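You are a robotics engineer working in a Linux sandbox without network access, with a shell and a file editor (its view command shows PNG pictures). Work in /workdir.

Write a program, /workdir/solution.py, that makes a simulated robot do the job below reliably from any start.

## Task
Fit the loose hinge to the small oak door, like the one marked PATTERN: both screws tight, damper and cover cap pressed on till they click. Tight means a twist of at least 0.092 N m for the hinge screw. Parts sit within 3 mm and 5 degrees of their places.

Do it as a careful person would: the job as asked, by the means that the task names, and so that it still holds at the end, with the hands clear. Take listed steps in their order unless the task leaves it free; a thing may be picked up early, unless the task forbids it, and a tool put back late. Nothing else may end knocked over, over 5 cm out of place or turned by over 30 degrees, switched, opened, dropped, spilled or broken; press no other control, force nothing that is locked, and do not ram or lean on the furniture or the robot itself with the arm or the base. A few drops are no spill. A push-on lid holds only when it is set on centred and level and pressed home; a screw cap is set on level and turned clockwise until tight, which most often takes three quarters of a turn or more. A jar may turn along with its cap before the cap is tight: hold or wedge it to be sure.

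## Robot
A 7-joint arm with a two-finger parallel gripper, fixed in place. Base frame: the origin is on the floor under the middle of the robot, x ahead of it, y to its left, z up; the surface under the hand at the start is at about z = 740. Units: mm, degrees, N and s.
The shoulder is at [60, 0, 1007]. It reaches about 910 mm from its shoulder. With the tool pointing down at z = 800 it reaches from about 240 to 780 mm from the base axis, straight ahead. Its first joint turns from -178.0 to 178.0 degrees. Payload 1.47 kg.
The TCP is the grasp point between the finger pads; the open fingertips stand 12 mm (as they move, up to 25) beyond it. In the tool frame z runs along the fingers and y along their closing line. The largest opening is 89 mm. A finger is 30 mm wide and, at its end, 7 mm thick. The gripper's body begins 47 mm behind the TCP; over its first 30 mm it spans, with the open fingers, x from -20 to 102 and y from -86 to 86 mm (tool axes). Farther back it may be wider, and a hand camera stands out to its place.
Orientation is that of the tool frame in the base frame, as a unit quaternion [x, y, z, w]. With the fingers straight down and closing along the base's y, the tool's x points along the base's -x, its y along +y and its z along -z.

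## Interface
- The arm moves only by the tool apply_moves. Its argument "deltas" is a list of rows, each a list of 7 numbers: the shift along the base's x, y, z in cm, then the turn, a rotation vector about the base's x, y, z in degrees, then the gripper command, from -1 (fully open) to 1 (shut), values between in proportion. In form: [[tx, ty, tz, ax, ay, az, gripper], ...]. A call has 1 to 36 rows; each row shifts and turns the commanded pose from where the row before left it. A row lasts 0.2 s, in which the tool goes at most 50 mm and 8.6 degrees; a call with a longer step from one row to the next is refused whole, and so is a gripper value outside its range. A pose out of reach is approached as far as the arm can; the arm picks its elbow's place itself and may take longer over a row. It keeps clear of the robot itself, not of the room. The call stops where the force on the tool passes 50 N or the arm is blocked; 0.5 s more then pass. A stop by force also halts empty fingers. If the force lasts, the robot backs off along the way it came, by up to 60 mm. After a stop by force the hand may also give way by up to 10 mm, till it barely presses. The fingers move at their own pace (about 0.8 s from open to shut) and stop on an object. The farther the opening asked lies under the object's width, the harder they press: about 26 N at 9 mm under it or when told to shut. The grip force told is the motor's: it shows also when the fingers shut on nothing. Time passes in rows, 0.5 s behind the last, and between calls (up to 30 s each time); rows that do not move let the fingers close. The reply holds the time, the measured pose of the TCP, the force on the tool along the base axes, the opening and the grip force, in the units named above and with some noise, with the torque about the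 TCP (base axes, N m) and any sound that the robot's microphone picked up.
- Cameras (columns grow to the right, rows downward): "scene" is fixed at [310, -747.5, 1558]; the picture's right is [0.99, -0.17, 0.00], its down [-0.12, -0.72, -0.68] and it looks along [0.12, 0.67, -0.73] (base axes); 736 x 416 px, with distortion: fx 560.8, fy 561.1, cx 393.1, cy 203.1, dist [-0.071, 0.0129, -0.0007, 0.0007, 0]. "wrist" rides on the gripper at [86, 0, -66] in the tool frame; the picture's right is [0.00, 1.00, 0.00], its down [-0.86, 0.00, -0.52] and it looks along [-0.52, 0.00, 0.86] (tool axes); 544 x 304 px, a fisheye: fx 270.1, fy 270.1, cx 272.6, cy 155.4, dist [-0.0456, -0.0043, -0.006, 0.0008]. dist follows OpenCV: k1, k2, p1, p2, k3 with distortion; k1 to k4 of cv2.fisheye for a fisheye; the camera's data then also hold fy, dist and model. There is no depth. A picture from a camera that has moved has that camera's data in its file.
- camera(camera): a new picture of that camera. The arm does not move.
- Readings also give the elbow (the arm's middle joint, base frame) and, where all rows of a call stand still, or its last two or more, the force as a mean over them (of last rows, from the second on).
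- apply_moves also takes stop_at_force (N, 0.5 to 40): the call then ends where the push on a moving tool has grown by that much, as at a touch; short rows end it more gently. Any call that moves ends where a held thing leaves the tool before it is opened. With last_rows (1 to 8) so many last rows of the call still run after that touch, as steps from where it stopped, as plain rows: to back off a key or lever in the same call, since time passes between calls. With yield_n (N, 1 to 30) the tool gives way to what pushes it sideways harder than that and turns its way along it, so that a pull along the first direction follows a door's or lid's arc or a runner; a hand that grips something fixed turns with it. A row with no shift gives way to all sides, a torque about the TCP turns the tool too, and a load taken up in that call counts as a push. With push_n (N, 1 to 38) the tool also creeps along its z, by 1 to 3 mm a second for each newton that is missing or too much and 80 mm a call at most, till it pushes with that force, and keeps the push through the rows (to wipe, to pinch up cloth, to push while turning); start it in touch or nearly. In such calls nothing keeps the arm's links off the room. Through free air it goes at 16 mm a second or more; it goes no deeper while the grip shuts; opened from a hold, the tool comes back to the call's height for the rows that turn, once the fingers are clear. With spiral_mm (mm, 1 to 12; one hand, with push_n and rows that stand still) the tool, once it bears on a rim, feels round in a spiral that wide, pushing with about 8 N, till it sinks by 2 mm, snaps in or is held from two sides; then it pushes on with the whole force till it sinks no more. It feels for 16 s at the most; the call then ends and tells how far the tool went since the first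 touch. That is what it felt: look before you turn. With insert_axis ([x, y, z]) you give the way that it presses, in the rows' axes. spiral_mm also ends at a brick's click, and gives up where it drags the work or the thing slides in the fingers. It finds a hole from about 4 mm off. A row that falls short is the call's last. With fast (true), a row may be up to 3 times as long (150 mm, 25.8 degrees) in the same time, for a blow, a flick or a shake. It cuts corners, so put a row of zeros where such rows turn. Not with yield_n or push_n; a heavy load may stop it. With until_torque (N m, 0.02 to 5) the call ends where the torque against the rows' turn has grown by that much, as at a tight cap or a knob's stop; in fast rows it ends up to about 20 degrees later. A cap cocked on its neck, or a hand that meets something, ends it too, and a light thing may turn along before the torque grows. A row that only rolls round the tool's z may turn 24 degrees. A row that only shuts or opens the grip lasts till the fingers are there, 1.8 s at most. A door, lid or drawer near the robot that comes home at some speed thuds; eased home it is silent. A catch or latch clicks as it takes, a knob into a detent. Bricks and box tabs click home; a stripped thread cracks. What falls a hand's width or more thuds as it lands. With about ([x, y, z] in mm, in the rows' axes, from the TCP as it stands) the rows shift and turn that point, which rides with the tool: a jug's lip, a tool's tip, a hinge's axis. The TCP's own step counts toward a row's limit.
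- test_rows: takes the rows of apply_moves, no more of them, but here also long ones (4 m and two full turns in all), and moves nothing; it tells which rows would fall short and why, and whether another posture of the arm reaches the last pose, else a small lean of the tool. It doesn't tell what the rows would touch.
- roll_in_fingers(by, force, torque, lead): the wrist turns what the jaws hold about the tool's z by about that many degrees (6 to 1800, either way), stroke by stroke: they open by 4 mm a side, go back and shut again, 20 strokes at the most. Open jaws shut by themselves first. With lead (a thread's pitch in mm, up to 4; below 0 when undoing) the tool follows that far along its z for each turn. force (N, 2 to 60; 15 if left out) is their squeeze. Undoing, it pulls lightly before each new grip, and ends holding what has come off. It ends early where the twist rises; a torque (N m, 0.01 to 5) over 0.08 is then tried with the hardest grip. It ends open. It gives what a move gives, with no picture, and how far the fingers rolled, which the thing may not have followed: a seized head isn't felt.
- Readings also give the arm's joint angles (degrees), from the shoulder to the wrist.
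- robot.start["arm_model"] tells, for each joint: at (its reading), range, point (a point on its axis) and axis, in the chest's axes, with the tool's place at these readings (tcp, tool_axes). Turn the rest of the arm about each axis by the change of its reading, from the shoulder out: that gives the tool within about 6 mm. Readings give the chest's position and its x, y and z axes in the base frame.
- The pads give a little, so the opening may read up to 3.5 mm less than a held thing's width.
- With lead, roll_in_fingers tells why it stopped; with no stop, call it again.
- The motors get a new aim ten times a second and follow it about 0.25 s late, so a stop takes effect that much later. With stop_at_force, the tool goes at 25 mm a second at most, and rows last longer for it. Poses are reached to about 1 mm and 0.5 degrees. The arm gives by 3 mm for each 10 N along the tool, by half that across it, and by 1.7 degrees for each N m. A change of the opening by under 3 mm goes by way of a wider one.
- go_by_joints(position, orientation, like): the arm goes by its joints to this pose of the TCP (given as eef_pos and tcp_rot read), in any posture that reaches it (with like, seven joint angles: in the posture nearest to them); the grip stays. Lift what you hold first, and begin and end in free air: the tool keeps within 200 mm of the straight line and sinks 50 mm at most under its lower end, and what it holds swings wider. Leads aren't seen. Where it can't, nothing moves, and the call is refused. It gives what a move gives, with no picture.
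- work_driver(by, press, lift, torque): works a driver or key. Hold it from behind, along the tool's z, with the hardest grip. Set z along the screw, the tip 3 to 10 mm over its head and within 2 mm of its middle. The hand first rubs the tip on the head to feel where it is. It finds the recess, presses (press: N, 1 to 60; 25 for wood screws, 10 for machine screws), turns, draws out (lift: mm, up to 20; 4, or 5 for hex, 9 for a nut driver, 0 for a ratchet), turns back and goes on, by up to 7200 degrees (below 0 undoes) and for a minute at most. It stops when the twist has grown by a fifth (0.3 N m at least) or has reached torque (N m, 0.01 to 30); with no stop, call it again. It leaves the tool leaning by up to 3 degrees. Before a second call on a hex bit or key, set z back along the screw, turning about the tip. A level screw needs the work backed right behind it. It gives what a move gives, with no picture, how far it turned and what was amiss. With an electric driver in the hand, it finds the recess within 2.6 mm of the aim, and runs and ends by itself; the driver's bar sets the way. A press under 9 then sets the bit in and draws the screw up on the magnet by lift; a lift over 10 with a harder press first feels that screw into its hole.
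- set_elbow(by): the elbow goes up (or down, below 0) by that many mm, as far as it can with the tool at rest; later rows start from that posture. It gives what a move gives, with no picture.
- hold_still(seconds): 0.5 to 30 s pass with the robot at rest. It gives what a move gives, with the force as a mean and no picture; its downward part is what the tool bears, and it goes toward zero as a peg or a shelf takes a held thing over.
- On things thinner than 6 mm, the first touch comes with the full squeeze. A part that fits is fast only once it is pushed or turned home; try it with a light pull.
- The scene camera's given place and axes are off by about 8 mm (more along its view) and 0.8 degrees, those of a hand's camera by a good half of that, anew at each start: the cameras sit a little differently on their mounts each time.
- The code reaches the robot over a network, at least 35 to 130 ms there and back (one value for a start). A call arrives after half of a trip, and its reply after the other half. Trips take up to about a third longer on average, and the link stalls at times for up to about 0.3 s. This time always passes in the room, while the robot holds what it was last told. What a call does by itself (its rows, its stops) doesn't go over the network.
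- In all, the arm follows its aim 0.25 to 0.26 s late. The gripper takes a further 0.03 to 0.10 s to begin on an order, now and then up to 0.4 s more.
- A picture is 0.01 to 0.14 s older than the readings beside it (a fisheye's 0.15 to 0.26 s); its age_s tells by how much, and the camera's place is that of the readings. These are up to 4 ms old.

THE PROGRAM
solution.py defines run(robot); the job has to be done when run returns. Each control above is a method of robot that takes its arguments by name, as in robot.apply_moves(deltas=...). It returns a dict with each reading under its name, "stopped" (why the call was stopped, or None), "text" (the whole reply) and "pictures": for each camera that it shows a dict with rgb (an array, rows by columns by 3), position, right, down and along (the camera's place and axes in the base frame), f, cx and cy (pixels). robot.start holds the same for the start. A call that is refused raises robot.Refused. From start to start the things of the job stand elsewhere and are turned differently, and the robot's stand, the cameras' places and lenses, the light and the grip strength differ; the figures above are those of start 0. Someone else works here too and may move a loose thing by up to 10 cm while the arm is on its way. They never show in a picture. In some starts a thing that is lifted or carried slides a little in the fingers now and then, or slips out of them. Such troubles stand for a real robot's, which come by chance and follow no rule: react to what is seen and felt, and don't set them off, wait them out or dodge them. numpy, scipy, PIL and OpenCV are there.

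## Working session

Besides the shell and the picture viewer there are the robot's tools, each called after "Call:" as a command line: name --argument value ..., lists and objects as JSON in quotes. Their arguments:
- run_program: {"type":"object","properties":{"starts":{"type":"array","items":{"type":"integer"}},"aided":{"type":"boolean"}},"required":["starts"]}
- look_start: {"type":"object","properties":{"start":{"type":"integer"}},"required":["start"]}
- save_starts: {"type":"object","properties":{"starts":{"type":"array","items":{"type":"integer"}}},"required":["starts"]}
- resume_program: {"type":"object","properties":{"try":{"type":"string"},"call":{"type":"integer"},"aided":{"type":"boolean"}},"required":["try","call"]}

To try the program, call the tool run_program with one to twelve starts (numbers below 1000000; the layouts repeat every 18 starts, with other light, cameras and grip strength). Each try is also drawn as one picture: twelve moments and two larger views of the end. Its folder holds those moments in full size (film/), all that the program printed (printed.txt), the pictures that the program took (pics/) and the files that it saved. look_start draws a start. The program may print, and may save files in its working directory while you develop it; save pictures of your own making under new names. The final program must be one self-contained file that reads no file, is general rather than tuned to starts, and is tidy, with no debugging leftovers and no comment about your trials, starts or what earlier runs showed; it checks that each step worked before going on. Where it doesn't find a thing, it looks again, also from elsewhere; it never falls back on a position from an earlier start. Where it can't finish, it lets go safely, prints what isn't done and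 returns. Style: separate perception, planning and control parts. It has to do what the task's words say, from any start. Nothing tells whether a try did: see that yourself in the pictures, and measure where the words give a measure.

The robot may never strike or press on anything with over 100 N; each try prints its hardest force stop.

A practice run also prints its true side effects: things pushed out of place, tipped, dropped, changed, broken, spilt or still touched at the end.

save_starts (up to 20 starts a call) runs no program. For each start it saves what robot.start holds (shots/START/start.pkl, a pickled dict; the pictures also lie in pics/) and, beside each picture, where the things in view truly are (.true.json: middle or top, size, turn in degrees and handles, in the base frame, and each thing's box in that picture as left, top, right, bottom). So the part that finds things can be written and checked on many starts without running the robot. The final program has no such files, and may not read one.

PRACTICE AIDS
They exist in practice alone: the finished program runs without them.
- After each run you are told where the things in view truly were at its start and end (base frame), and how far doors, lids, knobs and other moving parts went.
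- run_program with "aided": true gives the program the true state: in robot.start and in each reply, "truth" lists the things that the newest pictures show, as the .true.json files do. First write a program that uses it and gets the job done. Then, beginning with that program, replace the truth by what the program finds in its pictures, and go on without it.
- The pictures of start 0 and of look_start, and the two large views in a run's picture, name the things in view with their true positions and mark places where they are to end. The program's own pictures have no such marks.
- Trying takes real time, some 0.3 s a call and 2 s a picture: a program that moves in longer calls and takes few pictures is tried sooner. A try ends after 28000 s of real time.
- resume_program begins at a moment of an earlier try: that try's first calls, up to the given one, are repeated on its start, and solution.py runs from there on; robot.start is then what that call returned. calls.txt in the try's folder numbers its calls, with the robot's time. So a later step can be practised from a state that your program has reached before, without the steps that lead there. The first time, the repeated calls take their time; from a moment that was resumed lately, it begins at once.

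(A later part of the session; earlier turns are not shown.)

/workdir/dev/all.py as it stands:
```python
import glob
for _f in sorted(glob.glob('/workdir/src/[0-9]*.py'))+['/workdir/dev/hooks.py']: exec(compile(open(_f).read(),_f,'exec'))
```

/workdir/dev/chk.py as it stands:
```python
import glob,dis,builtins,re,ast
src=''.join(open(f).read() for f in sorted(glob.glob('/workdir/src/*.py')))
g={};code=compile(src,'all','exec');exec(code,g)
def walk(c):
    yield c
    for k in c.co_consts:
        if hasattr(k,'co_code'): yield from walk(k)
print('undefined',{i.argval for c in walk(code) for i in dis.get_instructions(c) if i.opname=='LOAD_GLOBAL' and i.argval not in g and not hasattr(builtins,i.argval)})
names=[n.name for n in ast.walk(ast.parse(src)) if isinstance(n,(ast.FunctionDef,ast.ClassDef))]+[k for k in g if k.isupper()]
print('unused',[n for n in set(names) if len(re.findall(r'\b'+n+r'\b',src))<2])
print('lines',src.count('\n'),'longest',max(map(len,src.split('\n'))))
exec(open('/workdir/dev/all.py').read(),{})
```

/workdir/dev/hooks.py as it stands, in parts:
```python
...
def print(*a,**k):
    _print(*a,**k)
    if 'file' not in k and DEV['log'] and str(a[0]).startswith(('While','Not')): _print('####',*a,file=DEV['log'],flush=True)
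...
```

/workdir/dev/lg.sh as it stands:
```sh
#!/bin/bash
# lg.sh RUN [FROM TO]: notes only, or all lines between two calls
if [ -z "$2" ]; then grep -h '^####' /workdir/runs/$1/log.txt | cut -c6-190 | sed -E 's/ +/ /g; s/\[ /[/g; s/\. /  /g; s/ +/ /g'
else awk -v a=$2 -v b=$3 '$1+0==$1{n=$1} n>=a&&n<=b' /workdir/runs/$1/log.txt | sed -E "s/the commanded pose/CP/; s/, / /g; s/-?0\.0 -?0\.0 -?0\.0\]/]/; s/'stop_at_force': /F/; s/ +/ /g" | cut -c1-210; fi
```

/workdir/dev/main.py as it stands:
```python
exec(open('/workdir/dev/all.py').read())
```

```bash
cd /workdir && cmp solution.py runs/034_start18/solution.py && cat dev/hooks.py && python3 dev/chk.py
```

```text
# development hooks, exec'd after the sources
import warnings;warnings.filterwarnings("ignore",message="Gimbal")
import pickle,time,os,traceback
np.set_printoptions(precision=2,suppress=True,linewidth=200)
DEV=dict(call=0,pics=[],truth={},worker=None,job=None,log=None,t0=time.time(),last=None,verbose=False)
def show(T): return np.r_[T[:3,3],Rotation.from_matrix(T[:3,:3]).as_euler('ZYX',degrees=True)].round(1)
def inj(T): return show(inverse(DEV['worker'].scene.jig)@T)
def say(*a):
    if DEV['verbose']: print('[%d]'%DEV['call'],*a)
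    if DEV['log']: print('####','[%d]'%DEV['call'],*a,file=DEV['log'],flush=True)
class Spy:
    def __init__(s,robot): s._r=robot;DEV['log']=open('log.txt','w');s.start=dict(robot.start);s.Refused=robot.Refused
    def __getattr__(s,name):
        def call(**k):
            try: r=getattr(s._r,name)(**k)
            except s.Refused as e: say('REFUSED',name,e);raise
            DEV['call']+=1;w=DEV['worker']
            if name=='camera':
                p=dict(r['pictures'][k['camera']]);p['truth']=r.get('truth');p['read']=DEV['last'];p['call']=DEV['call']
                p['tag']=[f.name for f in traceback.extract_stack()[-7:-2]]
                if w and w.held: p['held']=w.held.shape.name;p['hold']=w.hold
                if w and w.scene: p['frames']=[t.frame for t in w.scene.parts+[w.scene.driver]]
                DEV['pics'].append(p)
            elif 'eef_pos' in r:
                DEV['last']={a:b for a,b in r.items() if a not in('pictures','truth')}
                T=pose(r['eef_pos'],Rotation.from_quat(r['tcp_rot']).as_matrix());T=inverse(w.scene.jig)@T if w and w.scene else T
                d=np.array(k.get('deltas',[[0]*7]));ex=[l[:110] for l in r['text'].split('\n') if l.startswith(('heard','stopped','out of'))]
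                txt=' '.join(map(str,(DEV['call'],r['clock'],name[:5],len(d),(d[:,:6].sum(0)*[10,10,10,1,1,1]).round(1).tolist(),{a:b for a,b in k.items() if a not in('deltas','position','orientation','like')} or '','->',T[:3,3].round(1).tolist(),'hd %.0f'%heading_of(T),'F',r.get('mean force',r['wrist_force']),'Mz',r['torque'][2],'gap',r['finger_gap'],'q',np.round(r['joint angles']).astype(int).tolist(),[e.replace("the force on the tool changed by as much as was asked; the commanded pose now lies on the","force") for e in ex] or '')))
                print(txt,file=DEV['log'],flush=True)
                if DEV['verbose']>1: print(txt)
            return r
        return call
def true(name,near=None):
    key={'hinge':'loose','screw':'hinge screw','screwdriver':'driver'}.get(name,name)
    for p in DEV['pics'][::-1][:3]:
        ts=[t for t in p['truth'] or [] if key in t['name']]
        if ts:
            t=min(ts,key=lambda t:norm(t['centre']-near)) if near is not None else ts[0];J=DEV['worker'].scene.jig
            return 'true %s yaw %.0f tilt %s'%(apply(inverse(J),t['centre']).round(1),wrap(t['yaw']-show(J)[3]),t['tilt'])
    return ''
def after(cls,name,fn):
    old=getattr(cls,name) if isinstance(cls,type) else cls[name]
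    def new(*a,**k):
        r=old(*a,**k);fn(r,*a,**k);return r
    setattr(cls,name,new) if isinstance(cls,type) else cls.__setitem__(name,new)
def mid(shape,fr): return apply(inverse(DEV['worker'].scene.jig)@fr,shape.middle).round(1)
after(Scene,'candidates',lambda r,s,t,v,n,p=None:say('examine',t.shape.name,'at',apply(inverse(s.jig),p).round(),*(('%.2f'%r[0][0],inj(r[0][1])[3:],'mid',mid(t.shape,r[0][1])) if r else ('none',)),true(t.shape.name,p)) if p is not None else n>3 and say('cands',t.shape.name,*['%.2f %s'%(e,mid(t.shape,f).round()) for e,f in r[:4]]))
after(globals(),'shows',lambda r,v,sh,f:say('shows',sh.name,r,'%.2f'%edge_scores(sh,level_shifts(1,.5)@f,v,.3).max(),'mid',mid(sh,f),true(sh.name,f[:3,3])))
after(Job,'bites',lambda r,j:say('bites',r))
after(Job,'feel_head',lambda r,j,s,*a:say('proud %.1f'%j.proud[s]))
after(Job,'finger_stroke',lambda r,*a:say('finger pitch %.0f stroke %.0f'%(angle_between(r[0][:3,2],-Z),np.ptp(r[1]))))
after(Job,'drive',lambda r,*a:say('tight'))
after(Worker,'choose',lambda g,w,t,*a,**k:say('grip',t.shape.name,g and (show(g.hold@turn(x=180)),g.width,g.spare,round(g.cost))))
after(Worker,'lower',lambda h,w,fr,*a,**k:say('lower',w.held.shape.name,'%.1f'%h,(inverse(fr)@w.arm.tool@inverse(w.hold))[:2,3],w.arm.reading.get('heard','')))
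after(globals(),'fit_hold',lambda r,sh,h,v,*a:say('hold',sh.name,'change',show(h@inverse(r)),'mid',mid(sh,v.tool@inverse(r)),true(sh.name,v.tool[:3,3])))
def checkpoint(tag):
    w,j=DEV['worker'],DEV['job'];s=w.scene
    if DEV['pics'] and DEV['pics'][-1]['call']==DEV['call']: w.arm.move(w.arm.aim,rest=1)
    things=s.parts+[s.driver]
    pickle.dump(dict(jig=s.jig,cam=vars(w.arm.camera),frames=[t.frame for t in things],kin=vars(w.kinematics),aim=w.arm.aim,opening=w.arm.opening,hold=w.hold,held=things.index(w.held) if w.held else None,
        proud={things.index(k):v for k,v in j.proud.items()} if j else {},fast=[things.index(k) for k in j.fast] if j else []),open('state_%d.pkl'%DEV['call'],'wb'))
    say('==',tag,'clock',w.arm.reading['clock'],'real %.0f'%(time.time()-DEV['t0']))
def restore(robot,run,call):
    st=pickle.load(open(f'/workdir/runs/{run}/state_{call}.pkl','rb'));spy=Spy(robot);spy.start['arm_model']=pickle.load(open('/workdir/shots/0/start.pkl','rb'))['arm_model']
    w=DEV['worker']=Worker(spy);vars(w.kinematics).update(st['kin']);vars(w.arm.camera).update(st['cam']);w.scene=Scene(st['jig']);things=w.scene.parts+[w.scene.driver]
    for t,f in zip(things,st['frames']): t.frame=f
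    w.arm.aim,w.arm.opening,w.hold=st['aim'],st['opening'],st['hold'];w.held=None if st['held'] is None else things[st['held']];DEV['call']=call
    j=DEV['job']=Job(w);j.proud={things[k]:v for k,v in st['proud'].items()};j.fast={things[k] for k in st.get('fast',[])};return w,j
def dump():
    w=DEV['worker'];pickle.dump(DEV['pics'],open('pics.pkl','wb'))
    if w.scene: pickle.dump((w.scene.jig,w.arm.camera.mount,w.arm.camera.tint),open('cal.pkl','wb'))

after(Worker,'__init__',lambda r,w,*a:DEV.update(worker=w))
after(Job,'__init__',lambda r,j,*a:DEV.update(job=j))
_persist,_run=persist,run
def persist(w,name,*a):
    if w.scene: checkpoint(name)
    return _persist(w,name,*a)
_print=print
def print(*a,**k):
    _print(*a,**k)
    if 'file' not in k and DEV['log'] and str(a[0]).startswith(('While','Not')): _print('####',*a,file=DEV['log'],flush=True)
def run(robot):
    try: _run(Spy(robot))
    except Exception: traceback.print_exc(file=__import__('sys').stdout,limit=-4)
    say('real %.0f'%(time.time()-DEV['t0']));dump()
undefined set()
unused []
lines 1787 longest 137
```

```bash
cd /workdir && cat src/10_shapes.py src/22_scene.py src/23_hold.py src/30_kin.py
```

```text
# ======================================================================================================================
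# Shapes of the things
# ======================================================================================================================

@dataclass(frozen=True, eq=False)
class Shape:
    """Boxes (x0, x1, y0, y1, z0, z1), level rings (x, y, z, radius) and rods (end, end, radius) in a thing's frame.

    The bulk is made of further rods, which take up room but give no reliable edges; the hull, if there is one, lists
    the corners of a convex part that shows by its silhouette alone.
    """
    name: str
    boxes: tuple = ()
    rings: tuple = ()
    rods: tuple = ()
    bulk: tuple = ()
    hull: np.ndarray = None
    spacing: float = 2.0

    @cache
    def cloud(self, spacing=1.2):
        """Points that fill the shape."""
        points = [box_points(box, spacing) for box in self.boxes]
        for first, last, radius in self.rods + self.bulk:
            ring = circle(np.subtract(last, first), 1, spacing / radius)[0]
            points += [centre + size * ring for centre in line(first, last, spacing) for size in line(0, radius, spacing)]
        return np.concatenate(points)

    @cached_property
    def middle(self):
        points = self.cloud(20)
        return (points.min(0) + points.max(0)) / 2

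    @cached_property
    def size(self):
        return np.ptp(self.cloud(20), axis=0).max()

    def hides(self, points, eye):
        """Which of the points lie behind the shape, seen from the eye."""
        boxes, sight = np.reshape(self.boxes, (-1, 1, 3, 2)), unit(eye - points)
        crossings = (boxes - points[..., None]) / (sight[..., None] + 1e-9)
        hidden = (crossings.max(3).min(2) > np.maximum(crossings.min(3).max(2), 0.3)).any(0)
        for first, last, radius in self.rods + self.bulk:
            length, axis = norm(np.subtract(last, first)), unit(np.subtract(last, first))
            height, climb = (points - first) @ axis, sight @ axis + 1e-9
            offset, drift = points - first - height[:, None] * axis, sight - climb[:, None] * axis
            near, far = np.sort([-height / climb, (length - height) / climb], 0)
            closest = np.clip(-(offset * drift).sum(1) / (norm(drift) ** 2 + 1e-9), np.maximum(near, 0.3), far)
            hidden |= (far > 0.3) & (norm(offset + closest[:, None] * drift) < radius - 0.2)
        return hidden

    @cached_property
    def creases(self):
        """Points and directions of the rings and of those box edges that don't lie flat in another box's face."""
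        boxes, parts = np.reshape(self.boxes, (-1, 3, 2)), []
        for box in boxes:
            for first, last in itertools.combinations(np.array(list(itertools.product(*box)), float), 2):
                if np.count_nonzero(first - last) == 1:
                    points, directions = stroke(first, last, self.spacing)
                    round_about = points[:, None, None] + box_points((-0.01, 0.01) * 3, 1)[:, None]
                    filled = ((round_about > boxes[..., 0]) & (round_about < boxes[..., 1])).all(3).any(2).sum(1)
                    parts.append((points[filled % 4 > 0], directions[filled % 4 > 0]))
        for *centre, radius in self.rings:
            ring, directions = circle(Z, radius, 2)
            parts.append((ring + centre, directions))
        return parts

    def outline(self, eye):
        """Points on the edges that show from the eye, and the edges' directions there."""
        parts = list(self.creases)
        for *ends, radius in self.rods:
            first, last = np.array(ends, float)
            side = radius * unit(np.cross(last - first, eye - first))
            for end, other, offset in ((first, last, side), (last, first, -side)):
                ring, directions = circle(end - other, radius, self.spacing)
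                shown = ((eye - end) @ (end - other) > 0) | (ring @ (eye - end) > 0)
                parts += [(end + ring[shown], directions[shown]), stroke(end + offset, other + offset, self.spacing)]
        points, directions = map(np.concatenate, zip(*parts))
        shown = ~self.hides(points, eye)
        parts = [(points[shown], directions[shown])] + ([] if self.hull is None else silhouette(self.hull, eye))
        return map(np.concatenate, zip(*parts))


def line(first, last, spacing):
    return np.linspace(first, last, int(np.linalg.norm(np.subtract(last, first)) / spacing) + 2)


def stroke(first, last, spacing):
    """Points between two ends, and the direction at each."""
    points = line(first, last, spacing)
    return (points[1:] + points[:-1]) / 2, unit(np.diff(points, axis=0))


def silhouette(corners, eye):
    """The strokes that bound a convex body, seen from the eye."""
    seen = (corners - eye) @ np.linalg.svd([corners.mean(0) - eye])[2].T
    rim = corners[cv2.convexHull(np.float32(seen[:, 1:] / seen[:, :1]), returnPoints=False)[:, 0]]
    return [stroke(first, last, 2) for first, last in zip(rim, np.roll(rim, 1, 0))]


def circle(axis, radius, spacing):
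    """Points round the origin and the directions along the circle."""
    axis = unit(np.asarray(axis, float))
    angles = np.linspace(0, 360, max(12, int(2 * np.pi * radius / spacing)), endpoint=False)
    spokes = rot(angles[:, None] * axis) @ unit(np.cross(axis, Y))
    return radius * spokes, np.cross(axis, spokes)


def box_points(box, spacing):
    return lattice(*(line(low, high, spacing) for low, high in np.reshape(box, (3, 2)))).reshape(-1, 3)


def over(points, boxes, margin=0):
    """Which of the points lie over any of the boxes, widened by the margin."""
    x, y, _ = points.T
    return np.min([np.max([box[0] - x, x - box[1], box[2] - y, y - box[3]], 0) for box in boxes], 0) < margin


# The jig's frame has its origin on the table under the door's cup hole, y towards the PATTERN hinge, z up.
TABLE_HEIGHT = 740
JIG = Shape("jig", spacing=6, rings=((0, 0, 30.5, 17.1), (6, 24, 30.5, 2.3), (6, -24, 30.5, 2.3)), boxes=(
    (-22.6, 124.8, -58.2, 238.2, 12, 30.4),   # door
    (-86, 141.3, -75.3, 255.3, 1.2, 12),      # base board
    (-85.3, -64.6, -75, 255, 12, 38.2),       # front rail
    (124.9, 140.7, -75, 255, 12, 28),         # back rail
    (10.3, 90.3, -75, -59, 12, 30.5),         # side blocks
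    (10.3, 90.3, 238.8, 255, 12, 30.5),
    (38.5, 62.5, -75.3, -46, 31.5, 33.5),     # clamps
    (38.5, 62.5, 225.6, 255.3, 31.5, 33.5),
    (-84.8, 56.5, -155.3, -104.8, 1, 13.8),   # stand of the screwdriver
    (15.5, 56, -155, -105, 13.8, 60.4),
    (5, 145.8, 290, 350.6, 1.2, 6),           # rest for the hinge
    (35.2, 50.5, 290, 350.6, 6, 22.4)))
CUP_RADIUS, CUP_FLOOR = 17.5, 19
TABLE = (-355, 465, -400, 425)
KEEP_OUT = ((68, 176, -600, -199, 0, 19), (69, 165, -600, -204, 0, 42), (69, 130, -600, -303, 0, 54),   # the lamp board
            (197, 415, -600, -242, 0, 330))                                                            # and its sign
CLAMPS = ((36, 65, -77, -44), (36, 65, 223, 257))   # these glint like screws
# Where a part that slips out would be hard to get at: the cups, the hinges, the slot behind the front rail, the stand.
PITFALLS = ((-22, 20, -20, 20), (-22, 20, 160, 200), (-95, 25, -40, 40), (-95, 25, 140, 220), (-70, -20, -75, 255),
            (-90, 90, -190, -75), (0, 75, -170, -90))
WAYPOINTS = ((-120, -60, 0), (-120, 80, 0), (-120, 270, 0), (45, 0, 0), (45, 80, 0), (60, 260, 0), (120, -60, 0))
HINGE_PLACE, PATTERN_PLACE = shift(0, 0, 31.5), shift(0, 180, 31.5)
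SCREW_PLACES = shift(6, 24, 35), shift(6, -24, 35)
DRIVER_PLACE = shift(35.5, -130, 6) @ turn(z=22.5)

# The hinge's frame has its origin in the middle of the cup, level with the flange's underside; the arm points to -x.
HINGE = Shape("hinge", rods=(((0, 0, 0), (0, 0, 0.7), 18.7),),
              bulk=(((0, 0, -11.5), (0, 0, 0), 17), ((-4, -2, 8.8), (-15, -2, 8.8), 4), ((-4, 2, 8.8), (-15, 2, 8.8), 4)),
              boxes=((-90, -15.1, -9, 9, 8.2, 21.1), (-3.2, 16.1, -32.1, -9.2, 0.6, 1.5), (-3.2, 16.1, 9.2, 32.1, 0.6, 1.5),
                     (10.8, 16.1, -9.2, 9.2, 0.6, 1.5)),
              rings=((-31, 0, 21.1, 3.5), (-70, 0, 21.1, 3.5), (-50, 0, 21.4, 3.6), (6, 24, 1.5, 2.7), (6, -24, 1.5, 2.7)))
SCREW = Shape("screw", rods=(((0, 0, -15), (0, 0, -1.5), 2.6), ((0, 0, -1.5), (0, 0, 1.6), 4.6)), spacing=1)
DAMPER = Shape("damper", rods=(((14, 0, 15), (27, 0, 15), 2.8), ((27, 0, 15), (30, 0, 15), 4.3)), boxes=(
    (-13.9, 13.9, -11.9, 11.9, 9.6, 20.3), (-13.9, 13.9, -11.9, -9.6, 0, 9.6), (-13.9, 13.9, 9.6, 11.9, 0, 9.6)))
CAP = Shape("cover cap", boxes=(
    (-16.8, 16.8, -11.8, 11.8, 8.6, 12.3), (-16.8, 16.8, -11.8, -9.9, 0, 8.6), (-16.8, 16.8, 9.9, 11.8, 0, 8.6)))
HANDLE = np.array([rot(angle * Z) @ (radius, 0, z) for angle in np.arange(22.5, 360, 45)
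                   for z, radius in ((102.6, 12.4), (115, 14.1), (163.6, 14.1), (170.6, 12.2), (174, 7.4))])
DRIVER = Shape("screwdriver", rods=(((0, 0, 0), (0, 0, 80), 2.8), ((0, 0, 82), (0, 0, 102.6), 10.3)),
               bulk=(((0, 0, 103), (0, 0, 174), 14),), hull=HANDLE)
DAMPER_PLACE, CAP_PLACE = shift(-31, 0, 12.6), shift(-70, 0, 12.6)

# How each thing can rest on a level surface; upright first, upside down last.
SCREW_LYING, DRIVER_LYING = turn(y=80), turn(y=90)
CLIP_RESTS = (turn(), turn(y=-90), turn(x=90), turn(x=-90), turn(x=180))
RESTS = {HINGE: (turn(y=-14),), SCREW: (turn(), SCREW_LYING), DAMPER: CLIP_RESTS, CAP: CLIP_RESTS, DRIVER: (DRIVER_LYING,)}

CAMERA_TILT = 31.1
CAMERA_MOUNT = shift(86, 0, -66) @ turn(y=-CAMERA_TILT) @ turn(z=90)
FULL_GAP = 89


def fingertip(gap):
    """How far the fingertips stand beyond the TCP."""
    return np.interp(gap, [24, 40, 60, FULL_GAP], [25, 24, 20.7, 12])


def finger_boxes(gap):
    tip, inner = fingertip(gap), gap / 2
    return [(-15, 15, *sorted((side * inner, side * (inner + thickness))), tip - far, tip - near)
            for side in (1, -1) for thickness, near, far in ((7, 0, 11), (14, 11, 42), (21, 42, 58), (42, 58, 80))]


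@cache
def hand_points(gap):
    """Points of the fingers, their links, the gripper's body with its camera, and the wrist."""
    links = 58 + gap / 3
    body = ((-9, 9, -links, links, -77, -40), (-32, 32, -56, 56, -100, -46), (-40, 40, -56, 56, -185, -100),
            (-61, -30, -20, 20, -125, -84), (37, 114, -16, 16, -135, -66), (-41, 41, -41, 41, -300, -185))
    return np.concatenate([box_points(box, 4 + (box[3] - box[2]) / 3) for box in finger_boxes(gap)]
                          + [box_points(box, 21) for box in body])


@dataclass(eq=False)
class Thing:
    """A loose thing: how it is recognised, and where it is (None if not known)."""
    shape: Shape
    cue: Callable
    cue_heights: tuple
    fit: Callable
    sure: float
    frame: np.ndarray = None

    @property
    def middle(self):
        return apply(self.frame, self.shape.middle)

    @property
    def upright(self):
        return self.frame[2, 2] > 0.6


class Scene:
    """What is known of the table: the jig and the loose things."""

    def __init__(self, jig):
        self.jig = jig
        self.hinge = Thing(HINGE, brass_cue, (5, 45), fit_hinge, 1.2)
        self.damper = Thing(DAMPER, blue_cue, (8, 20), partial(fit_clip, DAMPER, 14), 1.2)
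        self.cap = Thing(CAP, dark_cue, (4, 14), partial(fit_clip, CAP, 21), 1.25)
        self.screws = [Thing(SCREW, glint_cue, (2, 14), fit_screw, 1.4) for _ in SCREW_PLACES]
        self.parts = [self.hinge, self.damper, self.cap, *self.screws]
        self.driver = Thing(DRIVER, orange_cue, (10, 110), partial(fit_driver, jig @ DRIVER_PLACE), 1.15, jig @ DRIVER_PLACE)
        self.misses = []                   # points at which the fingers shut on nothing
        self.clutter = np.zeros((0, 3))    # points of plugs and leads that lie about

    def clouds(self, without=None):
        """The points of the pattern and of each loose thing whose place is known."""
        pattern = self.jig @ PATTERN_PLACE
        placed = [(HINGE, pattern), (DAMPER, pattern @ DAMPER_PLACE), (CAP, pattern @ CAP_PLACE)]
        placed += [(thing.shape, thing.frame) for thing in (*self.parts, self.driver) if thing is not without]
        return [apply(frame, shape.cloud()) for shape, frame in placed if frame is not None]

    def terrain(self, without=None):
        return Terrain(self.jig, [*self.clouds(without), self.clutter])

    def note_clutter(self, views, near):
        """Map what lies on the table round a point and has a vivid colour in all these views, apart from the known things."""
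        points = box_points((-50, 50, -50, 50, 1, 13), 1.4) + (*near[:2], self.jig[2, 3])
        vivid = np.all([view.sample(view.true_colours[..., 1:].max(2) * view.open, points) > 0.75 for view in views], 0)
        ground = points[:, 2] - Terrain(self.jig, self.clouds()).above(points, 3)
        elsewhere = np.abs(self.clutter - near)[:, :2].max(1) > 50
        self.clutter = np.vstack([self.clutter[elsewhere], points[vivid & (ground < self.jig[2, 3] + 1)]])

    def sightings(self, thing, views, bare, known):
        """Points where these views may show the thing, best first, with their votes."""
        (low, high), glinting = thing.cue_heights, thing.cue is glint_cue

        def plausible(points):
            local, height = apply(inverse(self.jig), points), bare.above(points)
            missed = sum(norm((points - miss)[:, :2]) < 15 for miss in self.misses)
            apart = known.above(points, 4) >= np.minimum(bare.above(points, 4), high if glinting else low)
            return (over(local, [TABLE], -8) & ~over(local, KEEP_OUT + CLAMPS * glinting, 4)
                    & (low <= height) & (height <= high) & apart & (missed < 2))

        return spot(views, thing.cue, self.jig[2, 3] + np.arange(low, high + 40, 2.0), plausible)

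    def candidates(self, thing, views, count, near=None):
        """The evidence and the frame for each of the thing's best sightings, all over or near a point; the best first."""
        bare, known, results = Terrain(self.jig), Terrain(self.jig, self.clouds(thing)), []
        sightings = [(point, vote) for point, vote in self.sightings(thing, views, bare, known)
                     if near is None or norm((point - near)[:2]) < 20 + thing.shape.size / 3]
        for point, vote in sightings[:count]:
            if clear := best_views(views, point, known):
                score, frame = thing.fit(clear, point, point[2] - bare.above(point))
                if np.mean(known.above(apply(frame, thing.shape.cloud())) < -2) < 0.25:
                    results.append((score + vote, frame))
        return sorted(results, key=score_of, reverse=True)


def shows(views, shape, frame):
    """Whether the pictures show the shape at that frame."""
    return edge_scores(shape, level_shifts(1, 0.5) @ frame, views, 0.3).max() > 0.2


def fit_hold(shape, hold, view, descent, floor):
    """The hold on a thing that may have slid between the pads.

    One picture does not tell how far off the thing is; that follows from its meeting the floor after a descent.
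    """
    frame, pads = view.tool @ inverse(hold), view.tool @ shift(z=18)
    forwards = unit(np.cross(pads[:3, 1], Z))
    slides = np.array([pose(along * forwards + across * pads[:3, 1]) for along in line(-30, 30, 0.4) for across in (-0.5, 0, 0.5)])
    results = []
    for pitch in range(-60, 61):
        pivoted = nudge(frame, (0, 0, 0, 0, pitch, 0), pads)
        frames = slides @ shift(z=floor + descent - apply(pivoted, shape.cloud(8))[:, 2].min()) @ pivoted
        scores = edge_scores(shape, frames, [view], 0.3) - 0.03 * abs(pitch) ** 0.5
        results.append((scores.max(), frames[scores.argmax()]))
    return inverse(max(results, key=score_of)[1]) @ view.tool


# ======================================================================================================================
# Planning
# ======================================================================================================================

class Kinematics:
    """Elbow-up postures of the arm, from the joint axes that the robot reports."""

    def __init__(self, start):
        model, chest = start["arm_model"], np.array(start["chest position"])
        self.home = np.array(model["at"])
        self.limits = np.array(model["range"]) + [6, -6]
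        self.points = np.array(model["point"]) + chest
        self.axes = unit(np.array(model["axis"]))
        self.tool = pose(np.array(model["tcp"]) + chest, rot(rotvec(np.array(model["tool_axes"]).T)))
        self.shoulder = self.points[0]

    def azimuth(self, position):
        return bearing(np.asarray(position) - self.shoulder)

    def radius(self, position):
        return norm((position - self.shoulder)[..., :2])

    def easier(self, position):
        """The level direction in which a place gets easier to reach."""
        return rot(self.azimuth(position) * Z) @ X * np.sign(480 - self.radius(position))

    def forward(self, angles):
        """For each posture, the tool's pose and a point on and the direction of each joint's axis."""
        frames, points, axes = np.tile(np.eye(4), (len(angles), 1, 1)), [], []
        for point, axis, change in zip(self.points, self.axes, (angles - self.home).T):
            points.append(frames[:, :3, :3] @ point + frames[:, :3, 3])
            axes.append(frames[:, :3, :3] @ axis)
            frames[:, :3, :3] = frames[:, :3, :3] @ rot(change[:, None] * axis)
            frames[:, :3, 3] = points[-1] - frames[:, :3, :3] @ point
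        return frames @ self.tool, np.stack(points, 1), np.stack(axes, 1)

    def forearm(self, angles):
        """For each posture, points on the underside of the wrist and forearm."""
        points = self.forward(angles)[1]
        underside = np.vstack([circle(Z, 60, 30)[0] - 35 * Z, circle(Z, 28, 30)[0][::2] - 65 * Z])
        return (np.linspace(points[:, 4], points[:, 3], 8, axis=1)[:, :5, None] + underside).reshape(len(angles), -1, 3)

    def solve(self, tools, like=None):
        """Joint angles for each tool pose, and whether they reach it."""
        tools = np.asarray(tools)
        angles = np.full((len(tools), 7), (0, 20, 0, 100, 0, 60, 0) if like is None else like, float)
        if like is None:
            angles[:, 0] = self.azimuth(tools[:, :3, 3] - 200 * tools[:, :3, 2])
            angles[:, 6] = wrap(angles[:, 0] - heading_of(tools))
        freedom, unsolved = np.array([1, 1, 0.4, 1, 1, 1, 1]), np.ones(len(tools), bool)
        for _ in range(50):
            now, points, axes = self.forward(angles[unsolved])
            error = np.c_[(tools[unsolved, :3, 3] - now[:, :3, 3]) / 300,
                          np.radians(rotvec(tools[unsolved, :3, :3] @ now[:, :3, :3].transpose(0, 2, 1)))]
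            jacobian = np.concatenate([np.cross(axes, now[:, None, :3, 3] - points) / 300, axes], 2) * freedom[:, None]
            pull = np.linalg.solve(jacobian.transpose(0, 2, 1) @ jacobian + 2e-3 * np.eye(6), error[..., None])
            step = np.degrees(jacobian @ pull)[..., 0] * freedom
            step /= np.maximum(1, np.abs(step).max(1, keepdims=True) / 20)
            angles[unsolved] = np.clip(angles[unsolved] + step, *self.limits.T)
            unsolved[unsolved] = np.abs(error).max(1) > 1e-3
            if not unsolved.any():
                break
        stretch = norm(self.forward(angles)[1][:, 4] - self.shoulder)
        full = norm(self.points[3] - self.shoulder) + norm(self.points[4] - self.points[3])
        return angles, ~unsolved & (stretch < full - 6)

    def twisted(self, angles, tool):
        """Whether the arm holds the tool in another posture than the one that is planned with."""
        return np.abs(self.solve([tool])[0][0] - angles).max() > 110

    def within_reach(self, tool):
        """The pose, drawn in or pushed out as far as the arm needs."""
        tools = np.array([pose(way * self.easier(tool[:3, 3])) @ tool for way in range(0, 200, 6)])
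        return tools[self.solve(tools)[1].argmax()]
```

```bash
cd /workdir && cp -r src src_old4 && cp solution.py solution_034.py && cp dev/main.py solution.py
```

```text
(no output)
```

Call:
run_program --starts '[29,22,24]' --aided true

```text
start 29: the program ran to its end; ended at 787 s after 424 calls; force stops 0; side effects: none; picture: runs/035_start29/film.png
truly, at the start (base frame, mm): loose cup hinge middle [641.0, 53.0, 762.0], turned 30.0 degrees; hinge screw middle [561.0, -466.0, 748.0], turned 83.0 degrees; clip-on damper middle [394.0, -200.0, 750.0], turned 167.0 degrees; hinge cover cap middle [401.0, -108.0, 746.0], turned -116.0 degrees; orange cross screwdriver middle [639.0, -405.0, 833.0], turned 0.0 degrees
truly, at the end (base frame, mm): loose cup hinge middle [568.0, -275.0, 776.0], turned -91.0 degrees; hinge screw middle [610.0, -251.0, 768.0], turned 26.0 degrees; hinge screw middle [611.0, -299.0, 768.0], turned 18.0 degrees; clip-on damper middle [581.0, -275.0, 795.0], turned -91.0 degrees; hinge cover cap middle [534.0, -274.0, 791.0], turned -91.0 degrees; orange cross screwdriver middle [640.0, -406.0, 833.0], turned 0.0 degrees
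While trying to set the first screw: it slipped out of the fingers.
The hinge is fitted.

start 22: the program ran to its end; ended at 851 s after 444 calls; force stops 0; side effects: none; picture: runs/035_start22/film.png
truly, at the start (base frame, mm): loose cup hinge middle [569.0, -128.0, 754.0], turned -9.0 degrees; hinge screw middle [480.0, -367.0, 748.0], turned 34.0 degrees; hinge screw middle [455.0, -589.0, 748.0], turned -38.0 degrees; clip-on damper middle [471.0, -433.0, 750.0], turned 8.0 degrees; hinge cover cap middle [473.0, -306.0, 746.0], turned -176.0 degrees
truly, at the end (base frame, mm): loose cup hinge middle [568.0, -375.0, 776.0], turned -90.0 degrees; hinge screw middle [610.0, -351.0, 768.0], turned 25.0 degrees; clip-on damper middle [581.0, -375.0, 795.0], turned -90.0 degrees; hinge cover cap middle [534.0, -375.0, 791.0], turned -91.0 degrees
While trying to seat the hinge: the fingers did not get down to the hinge.
While trying to seat the hinge: the fingers did not get hold of the hinge.
The hinge is fitted.

start 24: the program ran to its end; ended at 713 s after 359 calls; force stops 0; side effects: none; picture: runs/035_start24/film.png
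truly, at the start (base frame, mm): loose cup hinge middle [364.0, 334.0, 751.0], turned -46.0 degrees; clip-on damper middle [475.0, 643.0, 750.0], turned -69.0 degrees; hinge cover cap middle [311.0, 441.0, 746.0], turned 155.0 degrees; orange cross screwdriver middle [589.0, 145.0, 833.0], turned 0.0 degrees
truly, at the end (base frame, mm): loose cup hinge middle [518.0, 277.0, 776.0], turned -92.0 degrees; clip-on damper middle [532.0, 276.0, 795.0], turned -92.0 degrees; hinge cover cap middle [485.0, 278.0, 791.0], turned 88.0 degrees
The hinge is fitted.
```

```bash
cd /workdir && awk '{printf "%s:%s:%s ", $1,$2,substr($4,1,1)} NR%14==0{print ""}' runs/034_start29/calls.txt | sed -n 14,36p; ls runs/034_start29/pics | tr '\n' ' ' | sed 's/_wrist//g; s/[0-9]*\.json//g'; cat dev/lab.py
```

```text
183:372.0:a 184:372.9:a 185:373.0:c 186:375.2:g 187:376.0:a 188:376.1:c 189:377.1:a 190:379.2:g 191:380.1:a 192:381.0:a 193:381.1:c 194:382.6:a 195:383.6:a 196:385.6:g 
197:386.6:a 198:387.4:a 199:387.5:c 200:391.6:a 201:392.8:a 202:394.7:a 203:395.9:a 204:397.6:a 205:400.8:a 206:401.6:a 207:401.7:c 208:402.8:a 209:404.4:a 210:405.2:a 
211:407.3:a 212:408.2:a 213:409.9:a 214:410.7:a 215:412.6:a 216:414.2:a 217:416.6:a 218:418.7:a 219:419.5:a 220:419.6:c 221:422.3:a 222:423.7:a 223:425.4:a 224:426.5:a 
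225:429.3:a 226:434.9:a 227:438.4:a 228:439.2:a 229:441.9:a 230:447.6:a 231:451.0:a 232:451.8:a 233:455.1:a 234:460.7:a 235:464.1:a 236:464.9:a 237:468.1:a 238:473.8:a 
239:477.4:a 240:478.2:a 241:481.4:a 242:487.1:a 243:490.5:a 244:491.3:a 245:493.0:a 246:493.8:a 247:495.8:a 248:496.7:a 249:497.5:a 250:500.1:a 251:505.8:a 252:509.2:a 
253:510.0:a 254:511.9:a 255:512.7:a 256:515.0:a 257:515.8:a 258:518.1:a 259:518.9:a 260:519.7:a 261:521.8:a 262:523.3:a 263:524.2:a 264:526.7:a 265:527.5:a 266:528.3:a 
267:531.0:a 268:531.8:a 269:532.8:a 270:535.1:a 271:537.0:a 272:538.6:a 273:538.7:c 274:542.0:a 275:543.4:a 276:545.1:a 277:546.1:a 278:550.2:a 279:555.9:a 280:559.5:a 
281:560.3:a 282:564.6:a 283:570.2:a 284:573.9:a 285:574.7:a 286:578.9:a 287:584.5:a 288:588.2:a 289:589.0:a 290:593.7:a 291:599.3:a 292:603.2:a 293:604.0:a 294:608.8:a 
295:613.3:a 296:614.8:a 297:617.9:a 298:618.7:a 299:618.8:c 300:619.9:a 301:623.4:a 302:629.0:a 303:632.6:a 304:633.5:a 305:637.7:a 306:643.4:a 307:647.0:a 308:647.8:a 
309:651.5:a 310:657.2:a 311:660.8:a 312:661.6:a 313:665.0:a 314:670.6:a 315:674.1:a 316:674.9:a 317:677.0:a 318:677.8:a 319:678.6:a 320:680.9:a 321:681.8:a 322:682.6:a 
323:684.2:a 324:685.0:a 325:685.9:a 326:688.3:a 327:691.2:a 328:692.0:a 329:692.1:c 330:695.4:a 331:696.9:a 332:699.1:a 333:700.3:a 334:701.4:a 335:702.4:a 336:704.0:g 
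337:704.9:a 338:706.5:a 339:707.4:a 340:707.5:c 341:709.8:g 342:710.6:a 343:710.7:c 344:712.9:g 345:713.8:a 346:713.9:c 347:724.2:a 348:726.7:g 349:727.6:a 350:728.5:a 
351:728.5:c 352:730.8:a 353:732.0:a 354:733.2:a 355:738.2:a 356:739.0:a 357:739.1:c 358:740.1:a 359:742.5:a 360:743.4:a 361:745.4:a 362:746.2:a 363:747.0:a 364:749.0:a 
365:749.8:a 366:750.6:a 367:752.5:a 368:753.4:a 369:754.5:a 370:755.8:a 371:756.8:a 372:757.8:a 373:759.0:a 374:761.3:g 375:762.6:a 376:764.0:a 377:765.5:a 378:766.5:a 
379:767.6:g 380:768.7:a 381:769.9:a 382:772.0:a 383:773.1:a 384:774.2:g 385:775.6:a 386:777.6:a 387:778.4:a 388:778.5:c 389:780.8:g 390:781.6:a 391:781.7:c 392:782.6:a 
393:784.8:g 394:785.8:a 395:786.6:a 396:786.7:c 397:791.8:a 398:792.9:a 399:794.8:g 400:795.6:a 401:796.4:a 402:796.5:c 403:800.6:a 404:801.8:a 405:803.0:a 406:804.4:a 
407:806.0:a 408:808.4:a 409:809.2:a 410:809.3:c 411:810.3:a 412:812.9:a 413:818.5:a 414:821.9:a 415:822.7:a 416:825.9:a 417:831.5:a 418:834.9:a 419:835.7:a 420:838.9:a 
421:842.2:a 422:843.6:a 423:845.9:a 424:846.7:a 425:846.8:c 426:847.9:a 427:854.1:a 428:855.3:a 429:857.2:a 430:858.3:a 431:860.1:g 432:860.9:a 433:862.2:a 434:863.0:a 
435:863.1:c 436:865.4:g 437:866.2:a 438:866.3:c 439:867.3:a 440:869.4:g 441:870.4:a 442:871.2:a 443:871.3:c 444:873.4:g 445:874.2:a 446:874.3:c 447:877.3:g 448:878.1:a 
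449:878.2:c 450:881.1:g 451:882.0:a 452:882.1:c 453:884.9:g 454:885.7:a 455:885.9:c 456:888.0:g 457:888.8:a 458:888.9:c 459:891.0:g 460:891.8:a 461:891.9:c 462:897.8:a 
463:899.6:g 464:900.5:a 465:900.6:c 466:902.8:a 467:904.0:a 468:905.3:a 469:909.4:a 470:910.2:a 471:910.3:c 472:911.5:a 473:917.9:a 474:919.4:a 475:920.6:a 476:921.5:a 
477:922.9:g 478:924.4:a 479:925.2:a 480:925.3:c 481:927.5:g 482:928.3:a 483:928.4:c 484:930.8:g 485:931.6:a 486:931.7:c 487:933.9:g 488:934.7:a 489:934.8:c 490:938.0:g 
491:938.8:a 492:938.9:c 493:941.7:a 494:944.8:g 495:945.6:a 496:945.7:c 497:948.0:a 498:949.2:a 499:950.5:a 500:956.0:a 501:956.8:a 502:957.6:a 503:957.7:c 504:959.0:a 
000_scene 000_scene.png  000.png 001_scene 001_scene.png  004.png  008.png  011.png  015.png  019.png  022.png  026.png  029.png  033.png  036.png  040.png  046.png  049.png  053.png  059.png  063.png  066.png  071.png  079.png  089.png  092.png  096.png  102.png  105.png  108.png  113.png  122.png  158.png  161.png  164.png  169.png  177.png  220.png  223.png  228.png  235.png  243.png  257.png  315.png  343.png  375.png  387.png  390.png  393.png  398.png  404.png  436.png  439.png  445.png  451.png  459.png  475.png  485.png  488.png  493.png  496.png  500.png  503.png  506.png  509.png  512.png  516.png  522.png  532.png  535.png  538.png  541.png  544.png  548.png  555.png  564.png  567.png import glob,pickle,time,sys,os
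for f in sorted(glob.glob('/workdir/src/[0-8]*.py')): exec(compile(open(f).read(),f,'exec'))
np.set_printoptions(precision=2,suppress=True,linewidth=200)
RUN={int(d.split('start')[1]):d for d in sorted(glob.glob('/workdir/runs/01[789]_*'))}
def load(run,cal=True):
    run=RUN.get(run,run);V=[];jig=None;mount=CAMERA_MOUNT
    tint=None
    if cal: jig,mount,*tint=pickle.load(open(run+'/cal.pkl','rb'))
    cam=Camera();cam.mount=mount
    for p in pickle.load(open(run+'/pics.pkl','rb')):
        if p['model']!='fisheye': continue
        v=View(p,cam,p['read']['eef_pos'],p['read']['finger_gap']);v.tag=p.get('tag');v.truth=p.get('truth');v.p=p;V.append(v)
    if tint: cam.tint=tint[0]
    elif cal and len(V)>10: cam.tint=table_tint(V,jig)
    return V,jig
def crop(v,c,half,size=300,draw=(),img=None,gamma=.75):
    "crop of +-half mm round point c, with shapes drawn"
    p=v.project(np.asarray(c,float));s=size/(2*half*v.scale(c));M=np.array([[s,0,size/2-s*p[0]],[0,s,size/2-s*p[1]]])
    im=cv2.warpAffine((255*(v.rgb/255.)**gamma).astype(np.uint8) if img is None else img,M,(size,size),flags=cv2.INTER_CUBIC)
    if im.ndim==2: im=np.dstack([im]*3)
    for (sh,fr),col in zip(draw,[(255,0,0),(0,255,0),(255,255,0),(0,255,255)]*9):
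        for q in traced(sh,fr,v)[1]*s+M[:,2]: cv2.circle(im,(int(q[0]*16),int(q[1]*16)),9,col,-1,cv2.LINE_8,4)
    return im
def label(im,t): cv2.putText(im,str(t),(2,12),0,.42,(255,255,0),1);return im
def sheet(ims,cols,name='m.png'):
    ims=list(ims)
    while len(ims)%cols: ims.append(ims[0]*0)
    cv2.imwrite('/workdir/pics/'+name,np.vstack([np.hstack(ims[i:i+cols]) for i in range(0,len(ims),cols)])[...,::-1])
def show(T): return np.r_[T[:3,3],Rotation.from_matrix(T[:3,:3]).as_euler('ZYX',degrees=True)]
def groups(V):
    "close-up triples with the truth of their thing"
    V=[v for v in V if v.tag not in('survey','hole','driver')];out=[]
    for v in V:
        ts=[t for t in v.truth if t['name']==v.tag]
        if not ts: continue
        t=min(ts,key=lambda t:norm(v.project(t['centre'])-v.centre))
        if norm(v.project(t['centre'])-v.centre)>60: continue
        if out and out[-1][0]['centre']==t['centre']: out[-1][1].append(v)
        else: out.append((t,[v]))
    return [o for o in out if len(o[1])>1]
def refine_shape(shape,cases,free,reach=1.5,prior=2.,mount=False):
    "cases: (frame, views). Returns the shape's parameter changes with their sigmas."
    nb,nr,nd=len(shape.boxes),len(shape.rings),len(shape.rods);n=6*nb+4*nr+7*nd;H=np.eye(n)/prior**2;g=np.zeros(n)
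    for frame,views in cases:
        A=[];Bm=[];E=[];Wt=[]
        for v in views:
            P,N,off,w=match_edges(shape,frame,v,reach)
            if not len(P): continue
            f=lambda Q,fr=frame:(v.project(apply(fr,Q))*N).sum(1)
            e=f(P)-off;d=np.stack([(f(P+.01*a)-f(P))/.01 for a in np.eye(3)],1);J=np.zeros((len(P),n));used=np.zeros(len(P),bool)
            for k,r in enumerate(shape.rings):
                on=(abs(norm(P-r[:3])-r[3])<1e-6)&(abs(P[:,2]-r[2])<1e-6);o=6*nb+4*k;used|=on
                J[on,o:o+3]=d[on];J[on,o+3]=(d*unit(P-r[:3])).sum(1)[on]
            for k,b in enumerate(shape.boxes):
                b=np.reshape(b,(3,2));on=abs(P[:,:,None]-b)<1e-6;ok=(on.any(2).sum(1)==2)&((P>b[:,0]-1e-6)&(P<b[:,1]+1e-6)).all(1)&~used;used|=ok
                J[ok,6*k:6*k+6]=(on*d[:,:,None]).reshape(-1,6)[ok]
            for k,(a,b,r) in enumerate(shape.rods):
                a=np.array(a,float);u=b-a;t=(P-a)@u/(u@u);q=P-a-t[:,None]*u;on=(abs(norm(q)-r)<1e-6)&(t>-1e-6)&(t<1+1e-6)&~used;o=6*nb+4*nr+7*k;used|=on
                J[on,o:o+7]=np.c_[d*(1-t[:,None]),d*t[:,None],(d*unit(q)).sum(1)][on]
            K=[(f(P,nudge(frame,.01*np.eye(6)[k],pose(apply(frame,shape.middle))))-f(P))/.01 for k in free]
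            if mount: K+=[(f(P,v.frame@inverse(nudge(v.frame,.01*s))@frame)-f(P))/.01 for s in np.eye(6)]
            A.append(J);Bm.append(np.stack(K,1));E.append(e);Wt.append(w/(1+(e/(.7*reach))**2)/2)
        A,Bm,E,Wt=map(np.concatenate,(A,Bm,E,Wt));s=np.sqrt(Wt)[:,None];A=A*s;Bm=Bm*s;E=E*s[:,0]
        A=A-Bm@np.linalg.lstsq(Bm,A,rcond=None)[0];H+=A.T@A;g+=A.T@E
    x=-np.linalg.solve(H,g);sg=np.sqrt(1/np.diag(H));R=lambda a:tuple(np.round(a,1).tolist())
    new=Shape(shape.name,tuple(R(b+x[6*k:6*k+6]) for k,b in enumerate(shape.boxes)),tuple(R(r+x[6*nb+4*k:][:4]) for k,r in enumerate(shape.rings)),
      tuple((R(a+y[:3]),R(b+y[3:6]),round(float(r+y[6]),1)) for k,(a,b,r) in enumerate(shape.rods) for y in [x[6*nb+4*nr+7*k:]]),spacing=shape.spacing)
    for k,b in enumerate(new.boxes): print(shape.boxes[k],b,sg[6*k:6*k+6])
    print(new.rings,new.rods)
    return new
def truths(V,key):
    out={}
    for v in V:
        for t in v.truth:
            if key in t['name']: out[tuple(t['centre'])]=t
    return list(out.values())
```

```bash
cd /workdir && dev/lg.sh 035_start22 | head -40
```

```text
[45] == seat the hinge clock 71.7 real 78
[58] examine hinge at [-35 248 14.] 1.96 [81.4 -4.8 0.1] mid [-35.4 247.9 14.6] true [-35.2 247.2 13.8] yaw -9 tilt 5
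[58] grip hinge None
[58] grip hinge None
[58] grip hinge (array([-40.7, -5.8, 43.2, -150.8, 32 , 3.3]), 18, 16, 94)
While trying to seat the hinge: the fingers did not get down to the hinge.
[79] examine hinge at [-35 248 15.] 1.86 [81.4 -5.1 -0.3] mid [-35.2 248.1 14.3] true [-35.2 247.2 13.8] yaw -9 tilt 5
[79] grip hinge None
[79] grip hinge None
[79] grip hinge (array([-41.2, -12.6, 44 , 28.9, -37 , 7.8]), 18, 16, 118)
[83] shows hinge True 1.17 mid [-35.2 248.1 14.3] true [-35.2 247.2 13.8] yaw -9 tilt 5
While trying to seat the hinge: the fingers did not get hold of the hinge.
[100] examine hinge at [-35 248 14.] 1.78 [82.8 -5.1 -0.4] mid [-36.1 250.5 14.6] true [-36.2 250.2 13.8] yaw -7 tilt 5
[100] grip hinge None
[116] examine hinge at [-39 265 15.] 1.95 [82 -4.7 -0.2] mid [-41.2 274 14.3] true [-41.3 274.2 13.8] yaw -8 tilt 5
[116] grip hinge (array([-35., 0., 31., 180., 0., 0.]), 18, 16, 4)
[121] shows hinge True 0.94 mid [-41.2 274 14.3] true [-41.3 274.2 13.8] yaw -8 tilt 5
[127] shows hinge True 0.99 mid [-36.6 1.4 60.2] true [-37 1.2 59.8] yaw -90 tilt 1
[129] lower hinge 8.6 [0.27 -0.25] 
[131] lower hinge 9.5 [0.29 -0.43] 
[134] lower hinge 0.2 [0.11 -0.6 ] 
[146] examine hinge at [-36 -0 36.] 1.91 [-0.1 0.2 0.8] mid [-35.8 -0.2 36.4] true [-36 0.2 35.8] yaw -90 tilt 0
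[147] == set the first screw clock 233.7 real 179
[156] examine screw at [-126 7 8.] 1.98 [-3 0 0.] mid [-125.3 7.3 8.3] true [-124.1 8.1 7.8] yaw 34 tilt 0
[156] grip screw (array([6 , 0 , 18.5, 0 , 0 , -0 ]), 9, 12, -10)
[160] shows screw True 0.20 mid [-125.3 7.3 8.3] true [-124.1 8.1 7.8] yaw 34 tilt 0
[167] shows screw True 0.33 mid [6 23.8 52.6] true [5.9 24.2 52.8] yaw 132 tilt 0
[169] lower screw 0.6 [-0.07 -0.47] 
[172] bites True
[175] finger pitch 0 stroke 135
[190] proud 3.5
[197] proud 1.4
[197] == set the second screw clock 360.3 real 245
[209] examine screw at [-151 -216 8.] 1.68 [-3 0 0.] mid [-149.5 -214.6 8.3] true [-148.9 -213.9 7.8] yaw -38 tilt 0
[209] grip screw (array([3 , -5.2, 18.5, -60 , 0 , -0 ]), 9, 12, -10)
[213] shows screw True 0.50 mid [-149.5 -214.6 8.3] true [-148.9 -213.9 7.8] yaw -38 tilt 0
[220] shows screw True 0.37 mid [5.7 -24.1 52 ] true [6 -23.8 51.8] yaw 48 tilt 1
[222] lower screw 0.9 [0.36 -0.56] 
[225] bites True
[228] finger pitch 0 stroke 120
```

```bash
cd /workdir && python3 -c "
import cv2,numpy as np
ims=[cv2.putText(cv2.imread(f'runs/034_start29/pics/{n}_wrist.png'),str(n),(5,20),0,.7,(0,255,255),2) for n in (375,390,398,404,436,445)]
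cv2.imwrite('pics/m.png',np.vstack([np.hstack(ims[i:i+2]) for i in (0,2,4)]))
"
cat > solution.py <<'EOT'
def run(robot):
    print(robot.start["text"])
    robot.camera(camera="scene")
    print([ (t["name"], t["centre"], t.get("tilt")) for t in robot.camera(camera="wrist").get("truth", [])])
EOT
```

```text
(no output)
```

View /workdir/pics/m.png

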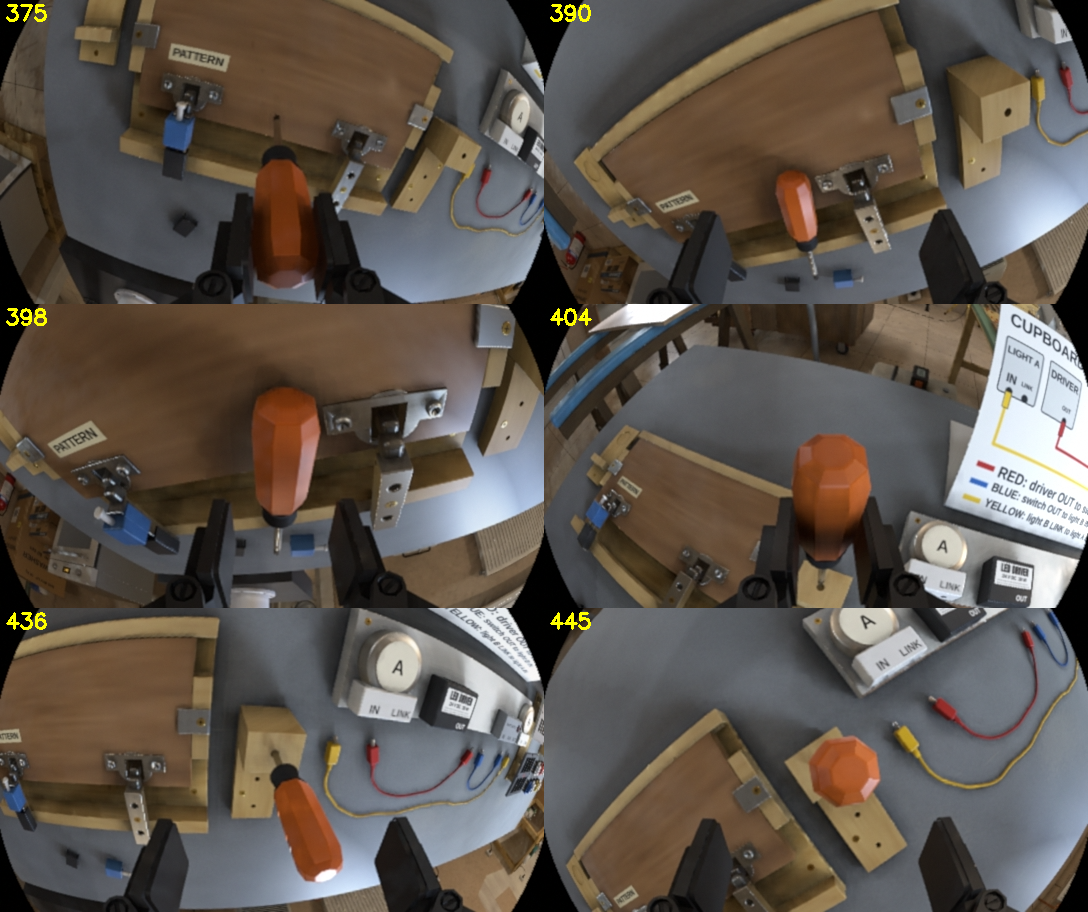

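Call:
resume_program --try "034_start29" --call 373 --aided true

```text
start 29: the program ran to its end; ended at 759 s after 2 calls; force stops 0; side effects: none; picture: runs/036_start29/film.png
truly, at the start (base frame, mm): loose cup hinge middle [641.0, 53.0, 762.0], turned 30.0 degrees; hinge screw middle [561.0, -466.0, 748.0], turned 83.0 degrees; clip-on damper middle [394.0, -200.0, 750.0], turned 167.0 degrees; hinge cover cap middle [401.0, -108.0, 746.0], turned -116.0 degrees; orange cross screwdriver middle [639.0, -405.0, 833.0], turned 0.0 degrees
truly, at the end (base frame, mm): loose cup hinge middle [568.0, -275.0, 776.0], turned -91.0 degrees; hinge screw middle [610.0, -299.0, 769.0], turned -137.0 degrees; hinge screw middle [610.0, -251.0, 768.0], turned 74.0 degrees; clip-on damper middle [394.0, -200.0, 750.0], turned 167.0 degrees; hinge cover cap middle [401.0, -108.0, 746.0], turned -116.0 degrees; orange cross screwdriver middle [658.0, -396.0, 873.0], turned -135.0 degrees; yellow plug middle [612.0, -491.0, 746.0], turned -176.0 degrees; red plug middle [613.0, -550.0, 746.0], turned -135.0 degrees; red link lead middle [555.0, -662.0, 743.0]; red plug middle [616.0, -774.0, 746.0], turned 143.0 degrees
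clock: 759.0
eef_pos: [625.3, -411.2, 991.2]
tcp_rot: [0.802, 0.16, 0.564, -0.113]
wrist_force: [-1.3, -0.3, 0.1]
torque: [0.03, 0.03, 0.01]
finger_gap: 8.1
grasp_force: 0.1
joint angles: [-77.4, 40.7, 36.3, 86.2, 59.7, 53.1, -111.1]
elbow: [139.1, -213.2, 1199.7]
joints allow a turn about the tool's z of: [290.0, -120.0]
chest position: [-0.0, 0.1, 1006.9]
chest axes: [[1.0, 0.0, 0.0], [0.0, 1.0, 0.0], [0.0, 0.0, 1.0]]
[('loose cup hinge', [568.0, -275.0, 776.0], 0), ('hinge screw', [610.0, -299.0, 769.0], 0), ('hinge screw', [610.0, -251.0, 768.0], 0), ('clip-on damper', [394.0, -200.0, 750.0], 0), ('hinge cover cap', [401.0, -108.0, 746.0], 0), ('orange cross screwdriver', [658.0, -396.0, 873.0], 15), ('yellow plug', [612.0, -491.0, 746.0], 90), ('red plug', [613.0, -550.0, 746.0], 90), ('red link lead', [555.0, -662.0, 743.0], None), ('red plug', [616.0, -774.0, 746.0], 90)]
```

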